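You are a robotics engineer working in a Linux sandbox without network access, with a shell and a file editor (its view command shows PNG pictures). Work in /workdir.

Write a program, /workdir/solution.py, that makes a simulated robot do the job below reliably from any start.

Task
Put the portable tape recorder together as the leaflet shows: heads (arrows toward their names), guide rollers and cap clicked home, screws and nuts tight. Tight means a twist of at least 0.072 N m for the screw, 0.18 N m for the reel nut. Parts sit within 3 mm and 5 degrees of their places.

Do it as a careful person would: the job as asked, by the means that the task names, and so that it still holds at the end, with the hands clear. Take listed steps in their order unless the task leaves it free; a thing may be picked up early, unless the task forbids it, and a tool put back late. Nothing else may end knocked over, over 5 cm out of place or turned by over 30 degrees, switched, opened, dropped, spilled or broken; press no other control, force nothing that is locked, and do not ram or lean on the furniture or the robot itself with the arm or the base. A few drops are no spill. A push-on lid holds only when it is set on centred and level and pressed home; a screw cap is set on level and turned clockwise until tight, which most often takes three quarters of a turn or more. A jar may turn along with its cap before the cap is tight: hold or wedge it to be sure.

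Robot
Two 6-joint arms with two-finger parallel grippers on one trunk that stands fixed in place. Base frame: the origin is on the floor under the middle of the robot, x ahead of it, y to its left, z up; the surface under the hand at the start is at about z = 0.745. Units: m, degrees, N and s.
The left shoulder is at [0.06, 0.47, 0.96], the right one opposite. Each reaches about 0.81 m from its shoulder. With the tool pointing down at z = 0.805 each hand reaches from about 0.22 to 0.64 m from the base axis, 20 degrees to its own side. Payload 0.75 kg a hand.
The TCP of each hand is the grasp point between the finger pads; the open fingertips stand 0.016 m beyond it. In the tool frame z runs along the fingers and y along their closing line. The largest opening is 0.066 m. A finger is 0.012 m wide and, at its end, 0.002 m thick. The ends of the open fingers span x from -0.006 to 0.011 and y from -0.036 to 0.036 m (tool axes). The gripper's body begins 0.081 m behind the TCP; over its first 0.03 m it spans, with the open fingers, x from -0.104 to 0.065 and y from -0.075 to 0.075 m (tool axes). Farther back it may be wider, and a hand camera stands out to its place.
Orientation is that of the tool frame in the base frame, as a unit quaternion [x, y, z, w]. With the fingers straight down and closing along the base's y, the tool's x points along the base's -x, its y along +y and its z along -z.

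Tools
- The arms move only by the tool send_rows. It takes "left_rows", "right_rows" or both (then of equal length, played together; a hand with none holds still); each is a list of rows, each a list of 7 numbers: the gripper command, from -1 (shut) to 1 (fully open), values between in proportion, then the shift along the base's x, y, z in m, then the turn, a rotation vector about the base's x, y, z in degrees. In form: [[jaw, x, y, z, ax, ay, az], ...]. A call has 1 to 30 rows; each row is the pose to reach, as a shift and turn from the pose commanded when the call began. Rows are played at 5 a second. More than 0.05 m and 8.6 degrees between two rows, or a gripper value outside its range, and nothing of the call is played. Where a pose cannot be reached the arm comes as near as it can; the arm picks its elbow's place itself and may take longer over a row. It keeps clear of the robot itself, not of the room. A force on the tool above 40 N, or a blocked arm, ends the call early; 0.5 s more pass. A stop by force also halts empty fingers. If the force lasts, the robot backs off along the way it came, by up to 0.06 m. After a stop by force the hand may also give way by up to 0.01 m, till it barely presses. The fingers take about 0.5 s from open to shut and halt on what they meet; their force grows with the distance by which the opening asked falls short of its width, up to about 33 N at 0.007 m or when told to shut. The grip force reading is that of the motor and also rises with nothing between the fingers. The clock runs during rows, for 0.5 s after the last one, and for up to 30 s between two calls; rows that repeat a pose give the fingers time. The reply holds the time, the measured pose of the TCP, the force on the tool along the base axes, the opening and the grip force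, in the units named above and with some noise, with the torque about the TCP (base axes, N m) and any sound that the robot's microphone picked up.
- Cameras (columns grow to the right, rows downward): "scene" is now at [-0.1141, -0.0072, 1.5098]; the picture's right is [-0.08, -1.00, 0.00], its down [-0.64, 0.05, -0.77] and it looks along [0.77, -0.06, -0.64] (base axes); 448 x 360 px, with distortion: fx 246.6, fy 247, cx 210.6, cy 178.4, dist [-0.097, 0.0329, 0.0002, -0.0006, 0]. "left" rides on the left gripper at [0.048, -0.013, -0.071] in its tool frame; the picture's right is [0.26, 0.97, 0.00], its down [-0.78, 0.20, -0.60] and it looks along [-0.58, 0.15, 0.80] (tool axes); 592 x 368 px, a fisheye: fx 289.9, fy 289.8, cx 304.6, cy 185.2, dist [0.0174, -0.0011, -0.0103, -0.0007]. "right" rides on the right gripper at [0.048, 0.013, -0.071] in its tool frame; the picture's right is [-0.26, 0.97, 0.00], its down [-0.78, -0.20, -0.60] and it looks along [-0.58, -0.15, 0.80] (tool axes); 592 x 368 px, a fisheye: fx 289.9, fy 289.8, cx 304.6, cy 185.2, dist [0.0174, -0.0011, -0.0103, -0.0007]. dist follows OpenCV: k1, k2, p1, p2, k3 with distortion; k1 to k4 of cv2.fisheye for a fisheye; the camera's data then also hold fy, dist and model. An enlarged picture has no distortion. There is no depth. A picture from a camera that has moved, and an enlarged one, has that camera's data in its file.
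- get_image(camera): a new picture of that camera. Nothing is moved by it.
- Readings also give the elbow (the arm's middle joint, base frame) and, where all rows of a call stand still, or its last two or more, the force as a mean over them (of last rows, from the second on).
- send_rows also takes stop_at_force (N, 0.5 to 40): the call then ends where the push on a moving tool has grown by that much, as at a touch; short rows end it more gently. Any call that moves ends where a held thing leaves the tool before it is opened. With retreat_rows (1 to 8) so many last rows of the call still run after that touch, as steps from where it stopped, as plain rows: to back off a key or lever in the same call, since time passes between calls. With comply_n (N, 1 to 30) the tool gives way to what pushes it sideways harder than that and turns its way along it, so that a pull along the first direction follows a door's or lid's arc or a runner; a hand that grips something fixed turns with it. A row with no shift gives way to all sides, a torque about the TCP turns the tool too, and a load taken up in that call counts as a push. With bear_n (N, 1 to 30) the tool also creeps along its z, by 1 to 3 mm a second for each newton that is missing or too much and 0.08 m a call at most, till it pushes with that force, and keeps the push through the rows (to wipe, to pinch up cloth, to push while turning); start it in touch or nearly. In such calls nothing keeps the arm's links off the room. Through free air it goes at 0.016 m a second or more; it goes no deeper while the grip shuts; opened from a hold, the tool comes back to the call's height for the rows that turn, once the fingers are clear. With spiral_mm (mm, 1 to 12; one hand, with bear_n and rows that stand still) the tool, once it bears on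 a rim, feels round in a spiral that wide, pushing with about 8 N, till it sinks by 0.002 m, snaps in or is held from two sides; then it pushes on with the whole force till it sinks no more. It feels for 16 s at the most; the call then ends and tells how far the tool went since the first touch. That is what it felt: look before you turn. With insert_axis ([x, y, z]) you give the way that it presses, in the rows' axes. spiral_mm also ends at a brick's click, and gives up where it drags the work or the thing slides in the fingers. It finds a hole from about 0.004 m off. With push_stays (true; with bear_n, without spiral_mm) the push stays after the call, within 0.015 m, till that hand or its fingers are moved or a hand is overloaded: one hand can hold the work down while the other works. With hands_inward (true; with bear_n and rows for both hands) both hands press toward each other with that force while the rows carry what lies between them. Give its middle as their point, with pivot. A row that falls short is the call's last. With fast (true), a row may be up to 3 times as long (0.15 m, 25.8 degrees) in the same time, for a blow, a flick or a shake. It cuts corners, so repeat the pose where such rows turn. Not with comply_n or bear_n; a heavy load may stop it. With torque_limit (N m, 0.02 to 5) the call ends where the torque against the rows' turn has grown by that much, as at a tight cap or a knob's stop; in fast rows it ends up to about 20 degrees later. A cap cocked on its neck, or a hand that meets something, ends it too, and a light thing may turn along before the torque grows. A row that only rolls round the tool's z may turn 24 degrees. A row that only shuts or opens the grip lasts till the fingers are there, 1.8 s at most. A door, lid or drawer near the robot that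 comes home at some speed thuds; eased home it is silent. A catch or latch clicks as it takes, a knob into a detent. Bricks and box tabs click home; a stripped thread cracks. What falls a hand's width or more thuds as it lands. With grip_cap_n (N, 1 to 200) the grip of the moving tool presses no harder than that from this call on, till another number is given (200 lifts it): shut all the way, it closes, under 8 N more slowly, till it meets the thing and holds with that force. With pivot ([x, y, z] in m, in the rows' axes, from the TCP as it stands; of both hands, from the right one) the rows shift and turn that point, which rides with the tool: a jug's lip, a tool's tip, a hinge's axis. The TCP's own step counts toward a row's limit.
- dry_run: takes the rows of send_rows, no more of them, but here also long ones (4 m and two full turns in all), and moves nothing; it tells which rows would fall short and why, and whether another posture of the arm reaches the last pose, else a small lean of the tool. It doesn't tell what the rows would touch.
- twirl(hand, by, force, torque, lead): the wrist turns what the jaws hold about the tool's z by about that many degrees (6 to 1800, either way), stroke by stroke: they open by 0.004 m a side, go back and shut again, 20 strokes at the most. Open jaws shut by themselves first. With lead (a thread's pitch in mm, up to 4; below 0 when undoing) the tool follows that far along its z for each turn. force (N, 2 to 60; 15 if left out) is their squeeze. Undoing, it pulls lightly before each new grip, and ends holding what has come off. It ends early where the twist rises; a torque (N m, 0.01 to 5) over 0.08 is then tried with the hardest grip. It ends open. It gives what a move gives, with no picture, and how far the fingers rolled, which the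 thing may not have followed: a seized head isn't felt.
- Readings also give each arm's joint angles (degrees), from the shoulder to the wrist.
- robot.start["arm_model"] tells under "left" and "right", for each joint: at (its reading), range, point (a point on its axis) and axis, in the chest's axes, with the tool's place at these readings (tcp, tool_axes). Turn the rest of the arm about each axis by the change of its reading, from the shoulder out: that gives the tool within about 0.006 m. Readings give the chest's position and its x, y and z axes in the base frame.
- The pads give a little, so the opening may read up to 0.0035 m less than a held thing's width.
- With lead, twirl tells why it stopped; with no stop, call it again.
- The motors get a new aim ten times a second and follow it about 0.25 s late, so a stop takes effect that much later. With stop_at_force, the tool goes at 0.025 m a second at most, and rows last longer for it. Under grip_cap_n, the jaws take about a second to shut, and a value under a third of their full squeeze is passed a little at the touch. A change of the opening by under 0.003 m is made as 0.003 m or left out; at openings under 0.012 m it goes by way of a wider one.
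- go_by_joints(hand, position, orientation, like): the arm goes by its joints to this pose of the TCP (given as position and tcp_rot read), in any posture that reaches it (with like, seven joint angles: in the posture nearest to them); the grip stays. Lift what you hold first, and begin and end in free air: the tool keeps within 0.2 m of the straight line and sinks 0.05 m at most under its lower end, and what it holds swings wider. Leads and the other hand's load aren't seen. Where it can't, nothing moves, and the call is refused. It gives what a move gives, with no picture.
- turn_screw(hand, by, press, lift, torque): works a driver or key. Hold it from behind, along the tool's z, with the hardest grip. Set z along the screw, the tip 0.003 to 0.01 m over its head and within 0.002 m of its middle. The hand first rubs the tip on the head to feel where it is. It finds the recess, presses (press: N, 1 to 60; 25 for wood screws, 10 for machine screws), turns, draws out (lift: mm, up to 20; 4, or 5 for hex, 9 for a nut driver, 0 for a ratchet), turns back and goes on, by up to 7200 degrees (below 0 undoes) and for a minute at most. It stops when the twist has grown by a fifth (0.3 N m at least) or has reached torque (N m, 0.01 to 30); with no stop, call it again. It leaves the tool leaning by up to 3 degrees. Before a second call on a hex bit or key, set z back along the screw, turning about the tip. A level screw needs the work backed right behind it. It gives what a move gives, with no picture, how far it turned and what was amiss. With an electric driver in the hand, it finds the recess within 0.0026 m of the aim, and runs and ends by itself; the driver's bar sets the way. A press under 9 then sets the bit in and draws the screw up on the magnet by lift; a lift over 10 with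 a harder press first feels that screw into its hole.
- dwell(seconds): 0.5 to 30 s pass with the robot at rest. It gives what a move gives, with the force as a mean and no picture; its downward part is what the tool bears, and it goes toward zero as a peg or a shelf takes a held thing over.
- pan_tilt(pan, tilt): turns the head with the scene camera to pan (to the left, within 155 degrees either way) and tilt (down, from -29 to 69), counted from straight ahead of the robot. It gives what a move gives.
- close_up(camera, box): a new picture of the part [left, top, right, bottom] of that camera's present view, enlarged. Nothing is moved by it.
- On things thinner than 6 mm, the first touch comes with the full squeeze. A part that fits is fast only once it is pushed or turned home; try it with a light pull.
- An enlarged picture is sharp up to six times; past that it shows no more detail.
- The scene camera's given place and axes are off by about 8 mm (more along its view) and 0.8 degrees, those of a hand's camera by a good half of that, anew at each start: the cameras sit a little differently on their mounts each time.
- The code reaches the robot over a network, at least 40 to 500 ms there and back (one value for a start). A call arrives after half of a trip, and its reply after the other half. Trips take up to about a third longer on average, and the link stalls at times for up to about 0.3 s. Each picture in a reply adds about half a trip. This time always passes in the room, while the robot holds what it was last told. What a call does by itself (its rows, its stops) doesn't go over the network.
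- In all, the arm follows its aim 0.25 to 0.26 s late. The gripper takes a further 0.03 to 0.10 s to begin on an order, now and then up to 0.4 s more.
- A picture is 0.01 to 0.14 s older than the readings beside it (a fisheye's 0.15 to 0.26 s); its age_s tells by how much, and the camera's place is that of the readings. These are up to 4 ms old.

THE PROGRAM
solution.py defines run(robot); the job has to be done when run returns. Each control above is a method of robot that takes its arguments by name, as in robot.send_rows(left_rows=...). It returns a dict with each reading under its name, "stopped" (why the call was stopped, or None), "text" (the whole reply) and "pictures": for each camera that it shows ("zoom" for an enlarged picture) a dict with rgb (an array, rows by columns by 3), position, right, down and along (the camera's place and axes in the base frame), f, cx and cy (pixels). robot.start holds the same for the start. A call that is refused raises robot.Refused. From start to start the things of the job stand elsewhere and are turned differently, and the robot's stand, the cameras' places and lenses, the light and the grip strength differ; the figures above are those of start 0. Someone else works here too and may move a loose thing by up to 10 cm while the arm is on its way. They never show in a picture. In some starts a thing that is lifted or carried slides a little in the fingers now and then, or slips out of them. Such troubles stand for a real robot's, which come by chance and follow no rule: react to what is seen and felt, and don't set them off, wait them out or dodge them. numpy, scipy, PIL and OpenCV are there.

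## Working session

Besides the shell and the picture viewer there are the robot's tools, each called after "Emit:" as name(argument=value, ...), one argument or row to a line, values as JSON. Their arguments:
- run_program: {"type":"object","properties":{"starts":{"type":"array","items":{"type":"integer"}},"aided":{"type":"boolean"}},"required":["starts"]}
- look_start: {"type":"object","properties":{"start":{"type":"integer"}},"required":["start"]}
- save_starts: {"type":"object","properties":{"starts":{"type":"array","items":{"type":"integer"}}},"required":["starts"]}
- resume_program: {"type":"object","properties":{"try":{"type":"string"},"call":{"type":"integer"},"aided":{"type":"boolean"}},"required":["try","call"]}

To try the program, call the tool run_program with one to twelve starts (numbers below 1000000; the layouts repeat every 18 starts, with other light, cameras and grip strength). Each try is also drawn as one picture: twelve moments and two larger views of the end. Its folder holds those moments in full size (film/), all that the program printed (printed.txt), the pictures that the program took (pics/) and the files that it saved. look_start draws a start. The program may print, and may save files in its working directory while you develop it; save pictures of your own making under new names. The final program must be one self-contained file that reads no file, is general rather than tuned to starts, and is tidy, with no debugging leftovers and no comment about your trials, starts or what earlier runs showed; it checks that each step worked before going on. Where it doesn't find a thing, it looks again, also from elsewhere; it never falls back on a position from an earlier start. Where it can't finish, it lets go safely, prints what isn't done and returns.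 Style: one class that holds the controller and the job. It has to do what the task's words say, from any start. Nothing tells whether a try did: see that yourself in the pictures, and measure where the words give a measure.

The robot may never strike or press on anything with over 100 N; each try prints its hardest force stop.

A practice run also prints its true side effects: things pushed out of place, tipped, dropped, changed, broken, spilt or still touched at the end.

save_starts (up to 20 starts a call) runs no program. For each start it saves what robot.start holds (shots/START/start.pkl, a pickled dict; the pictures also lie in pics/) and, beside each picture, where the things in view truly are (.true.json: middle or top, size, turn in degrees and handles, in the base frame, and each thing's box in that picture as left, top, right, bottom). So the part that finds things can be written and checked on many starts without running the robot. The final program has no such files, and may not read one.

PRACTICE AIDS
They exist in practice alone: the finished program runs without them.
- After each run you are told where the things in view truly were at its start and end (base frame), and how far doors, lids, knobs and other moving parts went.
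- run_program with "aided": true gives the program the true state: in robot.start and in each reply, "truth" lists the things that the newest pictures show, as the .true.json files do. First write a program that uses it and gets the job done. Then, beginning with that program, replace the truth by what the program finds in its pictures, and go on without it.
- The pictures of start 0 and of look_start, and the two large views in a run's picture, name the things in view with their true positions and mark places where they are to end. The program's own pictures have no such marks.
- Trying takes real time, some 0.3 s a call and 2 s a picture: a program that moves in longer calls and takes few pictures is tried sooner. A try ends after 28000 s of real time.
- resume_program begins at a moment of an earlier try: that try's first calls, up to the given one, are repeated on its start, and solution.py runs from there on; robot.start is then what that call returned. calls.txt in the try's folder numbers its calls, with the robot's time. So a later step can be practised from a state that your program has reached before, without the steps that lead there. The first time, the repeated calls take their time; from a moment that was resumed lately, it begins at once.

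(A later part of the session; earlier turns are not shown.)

```bash
cd /workdir; grep -v "##" runs/031_start197/log.txt | awk '$1>=766' | cut -c1-220 | head -70; grep "##" runs/031_start197/log.txt | awk '$1>=620' | cut -c1-200 | head -20; cat dev/pics.py; cat dev/zoom.py
```

```text
   766 look left -> v065
   766   held 0.71 grip at [ 0.8 -0.  13.7] slid [-0.1 -0.   1.1] [-0.3 -1.8  0.1] gap 7.7
   766   rec True 0.76 288 [ 0.1  0.1  0.9 -0.3  0.3 -0.1]
   766   MEASURE head cover True 0.79 [ 0.5  2.  -1.2] yaw 0.07 tilt 1.14 truth []
   771   settle 5 calls, miss [-0.7 -0.6 -1.4] of 1 Fz -0.2
   772 look left -> v066
   772   held 0.72 grip at [ 0.7 -0.1 13.8] slid [-0.11 -0.01  0.11] [-0.1 -0.3  0.1] gap 7.7
   772   rec True 0.77 281 [-0.1 -0.1  0.5 -0.1  0.1  0. ]
   772   MEASURE head cover True 0.78 [ 0.5  2.  -1.3] yaw 0.02 tilt 1.1 truth []
   775   settle 3 calls, miss [-0.2  0.4 -0.9] of 0.5 Fz 0.6
   778     creep False 4 -0.2 0.4 2.4 | [ 0.6  2.9 15.6] 0.7 F [ 2. -2.  2.]
   781     creep False 4 1.0 -0.4 2.4 | [ 0.4  2.5 15.5] 1.0 F [-2.  2.  6.]
   785     creep False 4 2.5 -0.5 2.3 | [-0.5  1.9 15.4] 1.2 F [1. 3. 6.]
   788     creep False 4 1.9 0.4 4.9 | [-0.  -1.4  7. ] 1.9 F [ 1. -2. -1.]
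   790     creep False 2 -1.4 0.1 2.2 | [1.5 0.8 7. ] 1.0 F [ 4. -4.  1.]
   792     creep False 2 0.7 -1.6 2.2 | [1.2 0.8 4.9] 0.7 F [ 6. -8.  0.]
   794     swing 8 push 4 [1.1 0.3 4.8] 1.1 F [-5.  5.  5.]
   796   grip 18 -> 17.9 0.0
   798 look left -> v067
   798   rec True 0.77 259 [ 0.7  0.3 -0.3  0.1 -0.2  0.1]
   798   MEASURE screw True 0.49 [ 0.2 -0.8  5.6] yaw 0.02 tilt 3.99 truth []
   798 ===== screw 4 finish
   798 state at call 593
   798 STROKE left -140 cost 1.69 tilt 24.93
   805 look left -> v068
   805   rec True 0.89 284 [-0.5 -0.2  0.5 -0.3 -0.3  0. ]
   805   MEASURE screw False 0.16 [-0.7  0.8 11.3] yaw 0.1 tilt 5.47 truth []
   805 MISHAP screw: the screw does not show on its place
   805    in ['run', 'advance', 'tighten', 'clasp', 'inspect']
   806   grip 27.9 -> 27.8 0.0
   814 look left -> v069
   814   rec True 0.82 272 [-0.1 -0.4 -0.4  0.  -0.1 -0.1]
   814   MEASURE screw False 0.06 [-0.7  0.8 11.3] yaw 0.1 tilt 5.47 truth []
   819 overview [1921  696] -> v070
   819   spot 0.74 [542.1  -5.6 807.4] -92.74
   819   things 0.74 block:1.50 emeel:1.40 emeel:1.39 reble:1.45 reble:1.42 scver:1.22 guler:1.38 guler:1.35 piler:1.34 renut:1.31 renut:1.27 rocap:1.33 caeve:1.12 screw:0.97
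   819   things 0.81 
   819 SURVEY 19 rec [534.  -13.6 813.5] -93.35 err [-0.7  0.5 -0.3  1.6  0.3 -0.5] [-1.2 -0.2  0.2  2.5  1.7 -3. ] [ 8.2 -1.  -1.  -0.  -0.2 -0.6] cpu 124.71 MB 341
   819 ===== screw 4 insert
   819 state at call 612
   849 look right -> v071
   849   rest screw False 0.63 0.0 moved [  4.6 -17.2   0. ] at [278.2 -92.6 748.9] tilt 81.0
   849 MISHAP screw: the screw is not where it was
   849    in ['run', 'advance', 'insert', 'fetch', 'visit']
   851   grip 66 -> 65.6 0.0
   857 overview [1921  696] -> v072
   857   spot 0.73 [542.1  -5.6 807.4] -92.74
   857   things 0.74 block:1.50 emeel:1.40 emeel:1.39 reble:1.45 reble:1.43 scver:1.23 guler:1.38 guler:1.35 piler:1.33 renut:1.30 rocap:1.32 renut:1.27 caeve:1.12 screw:0.99
   857   things 0.81 
   857 SURVEY 19 rec [534.  -13.6 813.5] -93.35 err [-0.7  0.5 -0.3  1.6  0.3 -0.5] [-1.2 -0.2  0.2  2.5  1.7 -3. ] [ 8.2 -1.  -1.  -0.  -0.2 -0.6] cpu 140.67 MB 344
   857 ===== screw 4 insert
   857 state at call 629
   857 MISHAP screw: a place to look from is out of reach
   857    in ['run', 'advance', 'insert', 'fetch', 'visit', 'hover']
   857 overview [1921  696] -> v073
   857   spot 0.73 [542.1  -5.6 807.5] -92.75
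   857   things 0.74 block:1.50 emeel:1.40 emeel:1.39 reble:1.45 reble:1.42 scver:1.23 guler:1.38 guler:1.34 piler:1.32 renut:1.30 renut:1.29 rocap:1.33 caeve:1.12 screw:1.01
   857   things 0.81 
   857 SURVEY 19 rec [534.  -13.6 813.5] -93.35 err [-0.7  0.5 -0.3  1.6  0.3 -0.5] [-1.2 -0.2  0.2  2.5  1.7 -3. ] [ 8.2 -1.  -1.  -0.  -0.2 -0.6] cpu 154.8 MB 344
   857 ===== screw 4 insert
   857 state at call 638
   857 MISHAP screw: a place to look from is out of reach
   857    in ['run', 'advance', 'insert', 'fetch', 'visit', 'hover']
   857 ENOUGH
   857 END 4 done; mishaps 5 cpu 155.77 MB 344
   796   ## 591 ['heard: thud']
from dbg import *
R='/workdir/runs/'+sys.argv[1]+'/'
ims=[]
for n in sys.argv[2:]:
    f=glob.glob(R+'v%03d_*.jpg'%int(n))[0];im=cv2.imread(f)[...,::-1].copy();cv2.putText(im,n,(10,30),0,1,(255,255,0),2);ims.append(im)
sheet(ims,3,size=(592,592))
from dbg import *
ims=[]
for a in sys.argv[2:]:
    n,x,y,r=map(int,a.split(','));v=view_of(sys.argv[1]+'/v%03d'%n);im=(np.sqrt(v.rgb/255)*255).astype(np.uint8)
    im=cv2.resize(cv2.getRectSubPix(im,(2*r,2*r),(x,y)),(500,500),interpolation=cv2.INTER_CUBIC);cv2.putText(im,str(n),(10,30),0,1,(255,255,0),2);ims.append(im)
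sheet(ims,3)
```

```bash
cd /workdir; python3 dev/pics.py 031_start197 53 54 55 56 57 58 && echo ok
```

```text
ok
```

View /workdir/dev/m.png

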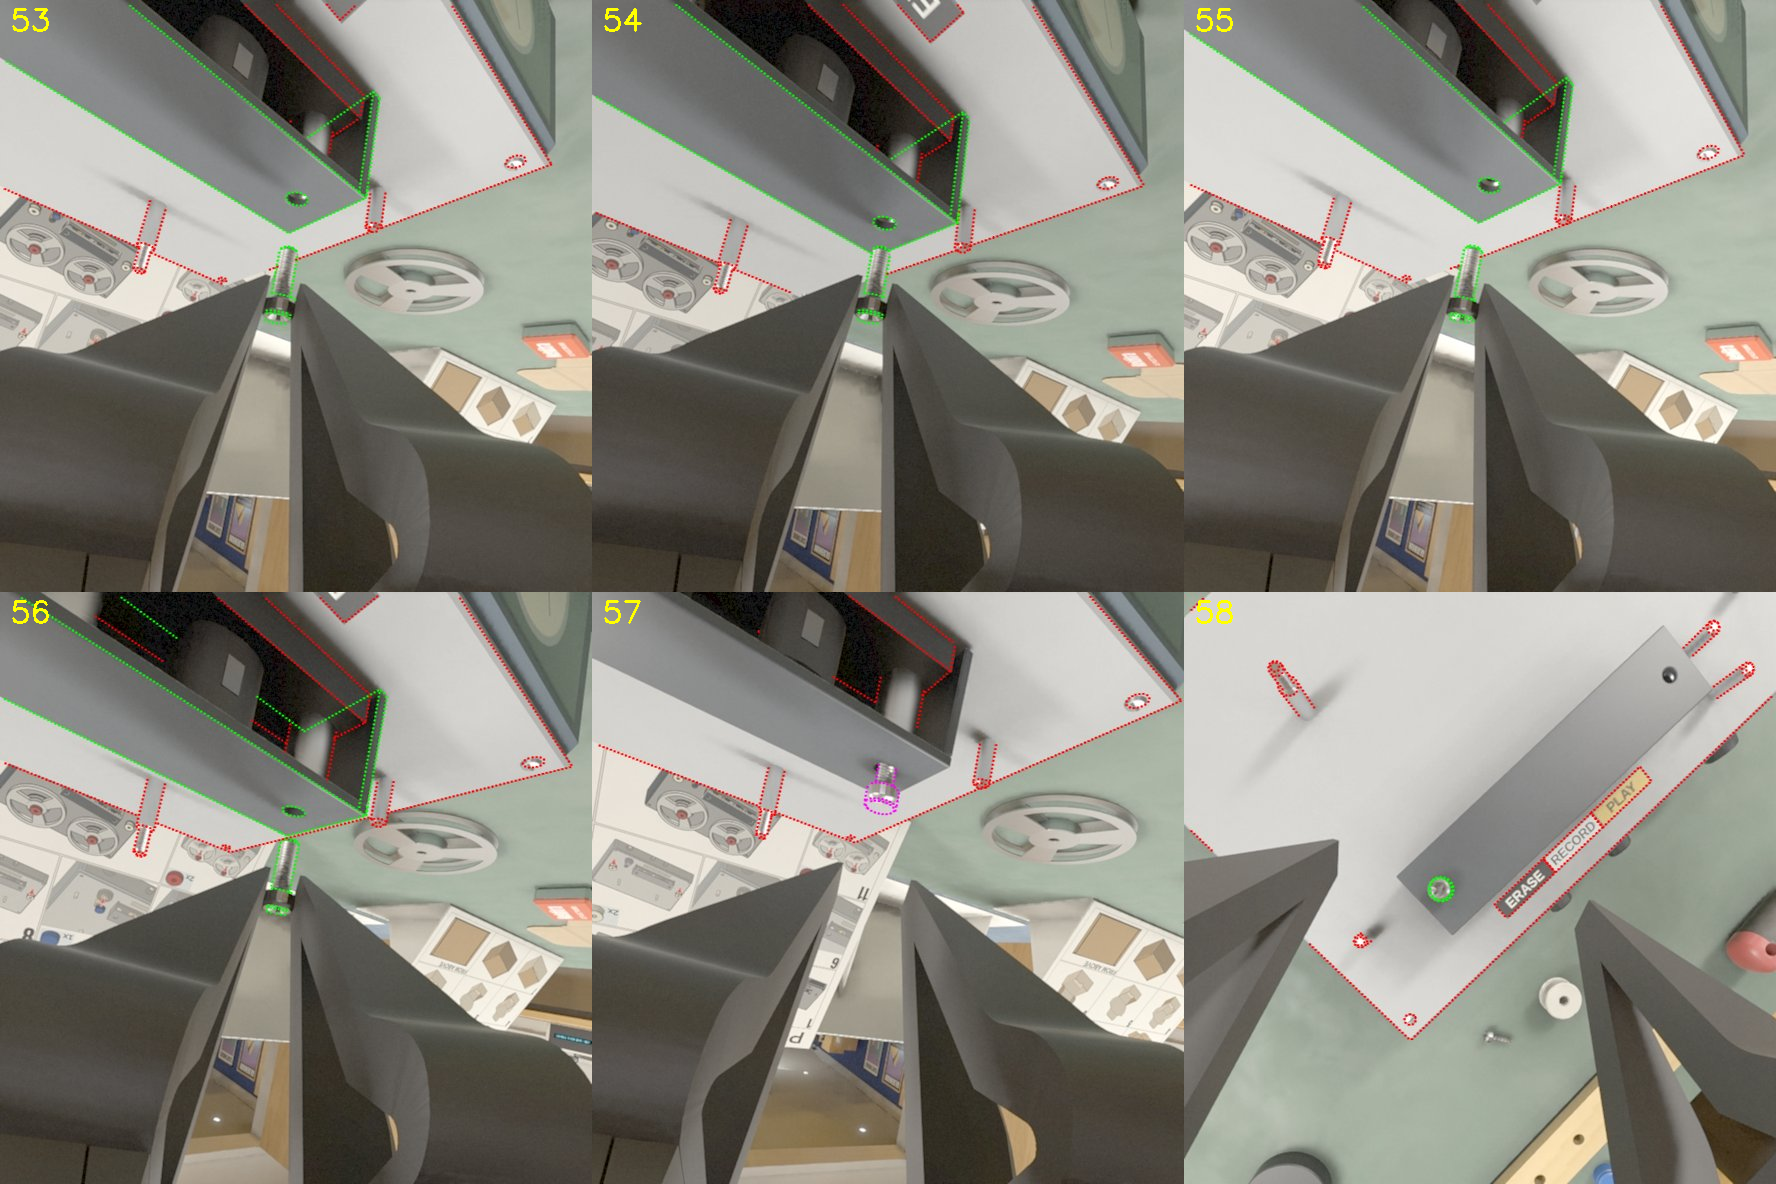

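```bash
cd /workdir; python3 dev/pics.py 031_start197 65 66 67 68 69 71 && echo ok; cat dev/src/b_shapes.py
```

```text
ok


# ---------------------------------------------------------------- shapes
# A shape is a list of pieces. A piece has edges to look for (rows of two ends, the normals of the two faces that meet
# there, and whether the edge is sharp), or it is a convex lump that hides things, or a painted patch.

def piece(points, edges=np.zeros((0, 13)), planes=None, paint=None, facing=None):
    return [SimpleNamespace(points=points, edges=edges, planes=planes, paint=paint, facing=facing)]


def disc(radius, x=0, y=0, corners=24):
    angle = np.arange(corners) * 2 * np.pi / corners
    return np.c_[x + radius * np.cos(angle), y + radius * np.sin(angle)]


def oblong(x0, x1, y0, y1):
    return np.array([[x0, y0], [x1, y0], [x1, y1], [x0, y1]], float)


def level(outline, z):
    return np.c_[outline, np.full(len(outline), float(z))] * MM


def lump(points, paint=None):
    return piece(points, planes=np.unique(ConvexHull(points).equations.round(6), axis=0), paint=paint)


def core(radius, z0, z1, paint=None, x=0, y=0):
    """The inside of a turned body: it hides and is painted, but has no edges of its own."""
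    ring = disc(radius - 0.1, x, y, 32 if radius > 20 else 16)
    return lump(np.vstack([level(ring, z0), level(ring, z1)]), paint)


def mark(outline, z, paint=None):
    """A closed line on a face that looks up."""
    ring = level(outline, z)
    up = np.tile((0., 0., 1.), (len(ring), 1))
    return piece(ring, np.c_[ring, np.roll(ring, -1, 0), up, up, up[:, 2]], paint=paint, facing=up[0])


def loft(low, high, paint=None, rims=(True, True), creases=True):
    """The convex body between two level rings of corners that run anticlockwise."""
    next_low, next_high, one = np.roll(low, -1, 0), np.roll(high, -1, 0), np.ones((len(low), 1))
    side = unit(np.cross(next_low - low, high - low))
    before = np.roll(side, 1, 0)
    edges = [np.c_[low, high, side, before, creases & ((side * before).sum(1) < 0.8)]]
    if rims[0]:
        edges.append(np.c_[low, next_low, side, one * (0, 0, -1), one * creases])
    if rims[1]:
        edges.append(np.c_[high, next_high, side, one * (0, 0, 1), one * creases])
    body = lump(np.vstack([low, high]), paint)
    body[0].edges = np.vstack(edges)
    return body


def prism(outline, z0, z1, paint=None, **options):
    return loft(level(outline, z0), level(outline, z1), paint, **options)


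def lathe(profile, x=0, y=0):
    """The edges of a turned surface. Its profile (radius, z) has the material on its left; its ends are not edges."""
    profile = np.array(profile, float)
    corners = int(np.clip(12 * np.sqrt(profile[:, 0].max()), 20, 96))
    angle, one = (np.arange(corners) + 0.5) * 2 * np.pi / corners, np.ones((corners, 1))
    steps = unit(np.diff(profile, axis=0))
    faces = [np.c_[dz * np.cos(angle), dz * np.sin(angle), -dr * one] for dr, dz in steps]
    rings = [level(disc(radius, x, y, corners), z) for radius, z in profile]
    edges = [np.c_[rings[i], np.roll(rings[i], -1, 0), faces[i - 1], faces[i], one] for i in range(1, len(steps))]
    edges += [np.c_[rings[i], rings[i + 1], faces[i], np.roll(faces[i], 1, 0), 0 * one]
              for i in range(len(steps)) if steps[i, 1] > 0.1]
    return piece(np.vstack(rings), np.vstack(edges))


def placed(shape, pose):
    axes, moved = pose[:3, :3], []
    for old in shape:
        edges, planes = old.edges, old.planes
        edges = np.c_[carry(pose, edges[:, :3]), carry(pose, edges[:, 3:6]),
                      edges[:, 6:9] @ axes.T, edges[:, 9:12] @ axes.T, edges[:, 12]]
        if planes is not None:
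            normals = planes[:, :3] @ axes.T
            planes = np.c_[normals, planes[:, 3] - normals @ pose[:3, 3]]
        moved += piece(carry(pose, old.points), edges, planes, old.paint, None if old.facing is None else axes @ old.facing)
    return moved


def lumps(shape):
    return [each for each in shape if each.planes is not None]


def corners_of(shape):
    return np.vstack([each.points for each in lumps(shape)])


def barrel(radius, z0, z1):
    return [(0, z0), (radius - 0.8, z0), (radius, z0 + 0.8), (radius, z1 - 0.8), (radius - 0.8, z1)]


def bore(radius, top):
    return [(radius + 0.8, top), (radius, top - 0.8), (radius, top - 5)]


def pin(radius, z0, z1, x, y):
    return (lathe([(radius, z0), (radius, z1 - 1), (radius - 1, z1), (0, z1)], x, y)
            + core(radius, z0, z1 - 0.9, None, x, y))


def head_shape(paint):
    half = np.array([(1.5, -8.8), (4, -8.5), (6.4, -7.6), (8.3, -6), (9, -3.3), (9, 8.8)])
    plan = np.r_[half, half[::-1] * (-1, 1)]
    body = prism(plan, 0.5, 18.4, paint) + mark(0.94 * plan, 19) + prism(oblong(-2, 2, -9.2, -8), 5.5, 13.5)
    peg = lathe([(0, -7.8), (2, -7.8), (4, -5.9), (3.8, 0)]) + core(3.87, -6.2, 0, "white") + core(2, -7.7, -6, "white")
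    return body + peg + mark([(0, -7.1), (5.2, 2), (-5.2, 2)], 19.2, "red")


def cover_shape():
    holes = mark(disc(3.15, -64), 34) + mark(disc(3.15, 64), 34)
    walls = prism(oblong(-75, -72, -16.5, 16.5), 0, 34, "dark") + prism(oblong(72, 75, -16.5, 16.5), 0, 34, "dark")
    for wall in walls:
        wall.edges = wall.edges[np.minimum(wall.edges[:, 2], wall.edges[:, 5]) < 30 * MM]
    top = prism(oblong(-75, 75, -16.5, 16.5), 31, 34, "slate", rims=(False, True))
    back = prism(oblong(-75, 75, 14, 16.5), 0, 31, "dark", rims=(True, False))
    return top + walls + back + holes


def reel_shape():
    shape = lathe([(9, 11)] + bore(4.3, 11)) + core(63.5, 9.8, 10.1, "steel") + core(22, 0.1, 10)
    for z in (1.3, 11):
        shape += lathe([(55, z - 1.3), (63.5, z - 1.3), (63.5, z), (55, z)])
    outer, inner = np.radians(np.linspace(15.75, 104.25, 12)), np.radians(np.linspace(91.5, 28.5, 8))
    window = mark(np.r_[np.c_[np.cos(outer), np.sin(outer)] * 55, np.c_[np.cos(inner), np.sin(inner)] * 21.2], 11, "gap")
    return shape + [each for angle in (0, 120, 240) for each in placed(window, turn("z", angle))]


def guide_shape():
    profile = barrel(12.5, 0, 18)
    profile[3:3] = [(12.5, 2.1), (10.4, 2.8), (10.4, 15.2), (12.5, 15.9)]
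    return (lathe(profile + bore(3.2, 18))
            + core(12.5, 0.9, 2, "white") + core(10.4, 1, 17, "white") + core(12.5, 16, 17.1, "white"))


def screw_shape():
    return (lathe([(0, 0), (1.65, 0), (2.5, 0.85), (2.5, 15), (4.5, 15), (4.5, 19.5), (4, 20), (0, 20)])
            + core(2.5, 0.3, 15, "steel") + core(4.5, 15, 19.6, "steel"))


def pinch_roller_shape():
    return (lathe(barrel(14, 2, 14) + [(8.3, 14), (7.5, 13.2)]) + lathe(barrel(7.5, 13, 16)[2:] + bore(3.3, 16))
            + core(14, 2.5, 13.3, "dark") + core(7.5, 0, 15.1) + mark(disc(7.5), 15.2, "gold") + mark(disc(3.3), 15.2, "dark"))


def recorder_shape():
    """In the recorder's frame: the middle of the deck, x to the right and y to the back."""
    shape = mark(oblong(-148, 148, -103, 103), 0, "deck")
    shape += lump(np.vstack([level(oblong(-150, 150, -105, 105), z) for z in (-69.5, -2.5)]
                            + [level(oblong(-148, 148, -103, 103), 0)]), "dark")
    shape += lump(np.vstack([level(oblong(-50, 115, -117, -105), z) for z in (-46, -22)]))
    shape += prism(oblong(-89, 53, -73, -47), 0, 8, "dark")
    for side in (-1, 1):
        shape += lathe([(3.9, 0), (3.9, 23.5), (0, 23.5)], 72 * side, 42) + core(3.9, 0, 23.4, None, 72 * side, 42)
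        shape += pin(2.6, 23.5, 36.5, 72 * side, 42) + pin(2.92, 0, 17.3, 126 * side, -50)
        shape += mark(disc(2.87, 140.4 * side, 95), 0) + mark(disc(2.87, 140.4 * side, -95), 0)
    shape += pin(2.92, 0, 22, 85, -57) + pin(2.92, 0, 24, 85, -81)
    for x in (-52, -18, 16):
        shape += mark(disc(4.07, x, -60), 8)
    for x in (-82, 46):
        shape += lathe([(6.5, 8), (6.5, 30.7), (0, 30.7)], x, -60) + core(6.5, 8, 30.6, None, x, -60)
        shape += mark(disc(2.45, x, -60), 30.7)
    shape += lump(np.vstack([level(oblong(-70, 34, -93, -81), z) for z in (-1, 0.05)]))
    for x0, x1 in ((-69, -35), (-35, -1.4), (-1.4, 33)):
        shape += mark(oblong(x0, x1, -91.6, -82.1), 0)
    return shape


def finger_rings(gap, side, z, margin=0.0, shutting=0):
    """A finger's cross-section (mm) at a height z of the tool frame; its tip is at z = 16."""
    back = 16 - z
    inner, outer = max(gap - shutting, 0) / 2 + 0.094 * back - margin, gap / 2 + 1.57 + 0.443 * back + margin
    return oblong(-2.08 - 0.358 * back - margin, 7.9 + 0.19 * back + margin, *sorted((side * inner, side * outer)))


def fingers_shape(gap, length=38, margin=0.0):
    return [each for side in (-1, 1) for each in loft(
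        level(finger_rings(gap, side, 16 - length, margin), 16 - length),
        level(finger_rings(gap, side, 16, margin), 16 + margin), rims=(False, True), creases=False)]


def hand_points(gap):
    """Points all over the hand in the tool frame, as it shuts by 10 mm: those near the fingertips, and the rest."""
    def rim(ring, z, count):
        return np.vstack([level(np.linspace(a, b, count, endpoint=False), z) for a, b in zip(ring, np.roll(ring, -1, 0))])

    tips = [rim(finger_rings(gap, side, z, shutting=10), z, 2 + (z < 10)) for side in (-1, 1) for z in (16, 12, 8, 3, -3, -10)]
    rest = [rim(finger_rings(gap, side, z, shutting=10), z, 3) for side in (-1, 1) for z in (-20, -32, -44, -56)]
    rest += [rim(oblong(-20, 20, -75, 75), z, 8) for z in (-81, -100)]
    rest += [rim(oblong(46, 65, -22, 22), z, 3) for z in (-73, -92)]
    rest += [rim(oblong(x - 10, x, -22, 22), z, 3) for x, z in ((-95, -96), (-75, -104), (-55, -113), (-104, -117))]
    rest += [rim(oblong(-32, 32, -32, 32), z, 2) for z in (-130, -170, -210)]
    return np.vstack(tips), np.vstack(rest)


# ---------------------------------------------------------------- parts
# A part's frame lies on its axis, with z up as it is fitted. The fingers take it across `width` at the height `grip`
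# and may reach `room` past that. It leads with its end at `lead`, and is the same after a turn by `period`.

def kind(shape, width=0, grip=0, room=6, bite=9, period=10, lead=0, rests=((0, 0),), perches=(), usual=1, sides=(0,),
         offset=0, scale=None):
    corners = corners_of(shape)
    middle = np.array([0, 0, (corners[:, 2].min() + corners[:, 2].max()) / 2])

    def lying(tilt, side):
        pose = turn("y", tilt) @ turn("z", side) @ frame(origin=-middle)
        return frame(origin=(0, 0, -carry(pose, corners)[:, 2].min())) @ pose

    radius = np.linalg.norm(corners - middle, axis=1).max()
    holds = np.array([turn("z", side) @ shift(0, offset, grip) @ turn("z", flip) for side in sides for flip in (0, 180)])
    return SimpleNamespace(shape=shape, width=width, room=room, bite=bite, period=period, lead=lead, holds=holds,
                           rests=[lying(*each) for each in rests], perches=[lying(*each) for each in perches], usual=usual,
                           middle=middle, radius=radius, scale=scale or radius / MM)


UPRIGHT, LYING, INVERTED = (0, 0), (90, 0), (180, 0)
HEAD = dict(width=18, grip=8.5, room=7, bite=2, period=360, lead=-8, rests=(LYING, (90, 180), (90, -90), INVERTED),
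            perches=((90, 90), (116, 0), (116, 180)), usual=2, sides=(0, 90))
KINDS = {
    "erase head": kind(head_shape("dark"), **HEAD),
    "record head": kind(head_shape("silver"), **HEAD),
    "playback head": kind(head_shape("gold"), **HEAD),
    "head cover": kind(cover_shape(), 33, 32, period=360, scale=35),
    "screw": kind(screw_shape(), 9, 17.5, 4.2, rests=((81, 0),), perches=(INVERTED,), scale=7),
    "capstan sleeve": kind(lathe(barrel(7, 0, 20) + bore(3.3, 20)) + core(7, 0.5, 19.1, "gold")
                           + mark(disc(3.3), 19.2, "dark"), 14, 14, perches=(LYING,)),
    "pinch roller": kind(pinch_roller_shape(), 28, 11, 4, perches=(LYING,)),
    "roller cap": kind(lathe(barrel(9, 0, 12) + [(0, 12)]) + core(9, 0.5, 11.3, "blue"), 18, 8, perches=(LYING, INVERTED)),
    "guide roller": kind(guide_shape(), 25, 14, 7, perches=(LYING,)),
    "reel table": kind(lathe(barrel(27, 0, 14) + bore(4.3, 14)) + core(27, 0.5, 13.1, "dark"), 54, 9, 7),
    "empty reel": kind(reel_shape(), 8.5, 9, 7, period=120, sides=(-30, -50, -10), offset=59.25),
    "reel nut": kind(lathe([(0, 5), (13.1, 5), (13.1, 15)] + bore(3.3, 15)) + core(13.1, 5, 14.8, "red")
                     + core(7, 0, 5, "red"), 26.5, 10.5, 7, perches=(LYING, INVERTED)),
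}
CLUTTER = {
    "block": kind(prism(oblong(-100, 100, -18, 18), 0, 10, "gold"), period=180, scale=35),
    "screwdriver": kind(placed(lathe([(3, -115), (3, -10), (12, -10), (16, 50), (15, 85), (0, 90)]) + core(3, -115, -10, "steel")
                               + core(14, -10, 15, "red") + core(16, 15, 75, "dark") + core(15, 75, 90, "red"), turn("y", 90)),
                        period=360, scale=30),
}
THINGS = {**KINDS, **CLUTTER}
RECORDER = kind(recorder_shape(), period=360, scale=120)
DECK_TOP = [each for outline in (np.r_[oblong(-148, 148, -80, 80), oblong(-125, 125, 0, 103)], oblong(-130, -73, -101, -79),
                                 oblong(37, 130, -101, -79)) for each in lump(np.vstack([level(outline, z) for z in (-1, 0)]))]
COVER_TOP = lump(np.vstack([level(oblong(-74, 74, -15.5, 15.5), z) for z in (33, 34)]))
PIN_PAIRS = [(72, 42, 16), (126, -50, 13)]


def seat(name, x, y, z, mouth, rest=0, task="set", pitch=0, through=None):
    """A part's place in the recorder's frame, the height at which it meets its pin or hole, and how far above its
    place it stops until it is pressed or screwed home."""
    return SimpleNamespace(name=name, pose=shift(x, y, z), clear=mouth - z - KINDS[name].lead, rest=rest, task=task, pitch=pitch,
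                           through=through)


LEAFLET = [
    [seat(name, x, -60, 8, 8, 6.5, "click") for name, x in (("erase head", -52), ("record head", -18), ("playback head", 16))],
    [seat("head cover", -18, -60, 0, 31)],
    [seat("screw", x, -60, 19, 34, 5, "screw", 0.8, "head cover") for x in (-82, 46)],
    [seat("capstan sleeve", 85, -57, 0, 22), seat("pinch roller", 85, -81, 0, 24), seat("roller cap", 85, -81, 16, 24, 4, "click")],
    [seat("guide roller", x, -50, 0, 17.3, 5, "click") for x in (-126, 126)],
    [seat("reel table", x, 42, 0, 36.5) for x in (-72, 72)],
    [seat("empty reel", x, 42, 14, 36.5) for x in (-72, 72)],
    [seat("reel nut", x, 42, 25, 36.5, 5.5, "screw", 1) for x in (-72, 72)],
]
SEATS = [each for step in LEAFLET for each in step]

# How far (mm) above its place the fingers stop following a part down its thread, and the twist (N m) that shows it tight.
THREADS = {"screw": (1.8, 0.075), "reel nut": (0, 0.2)}
```

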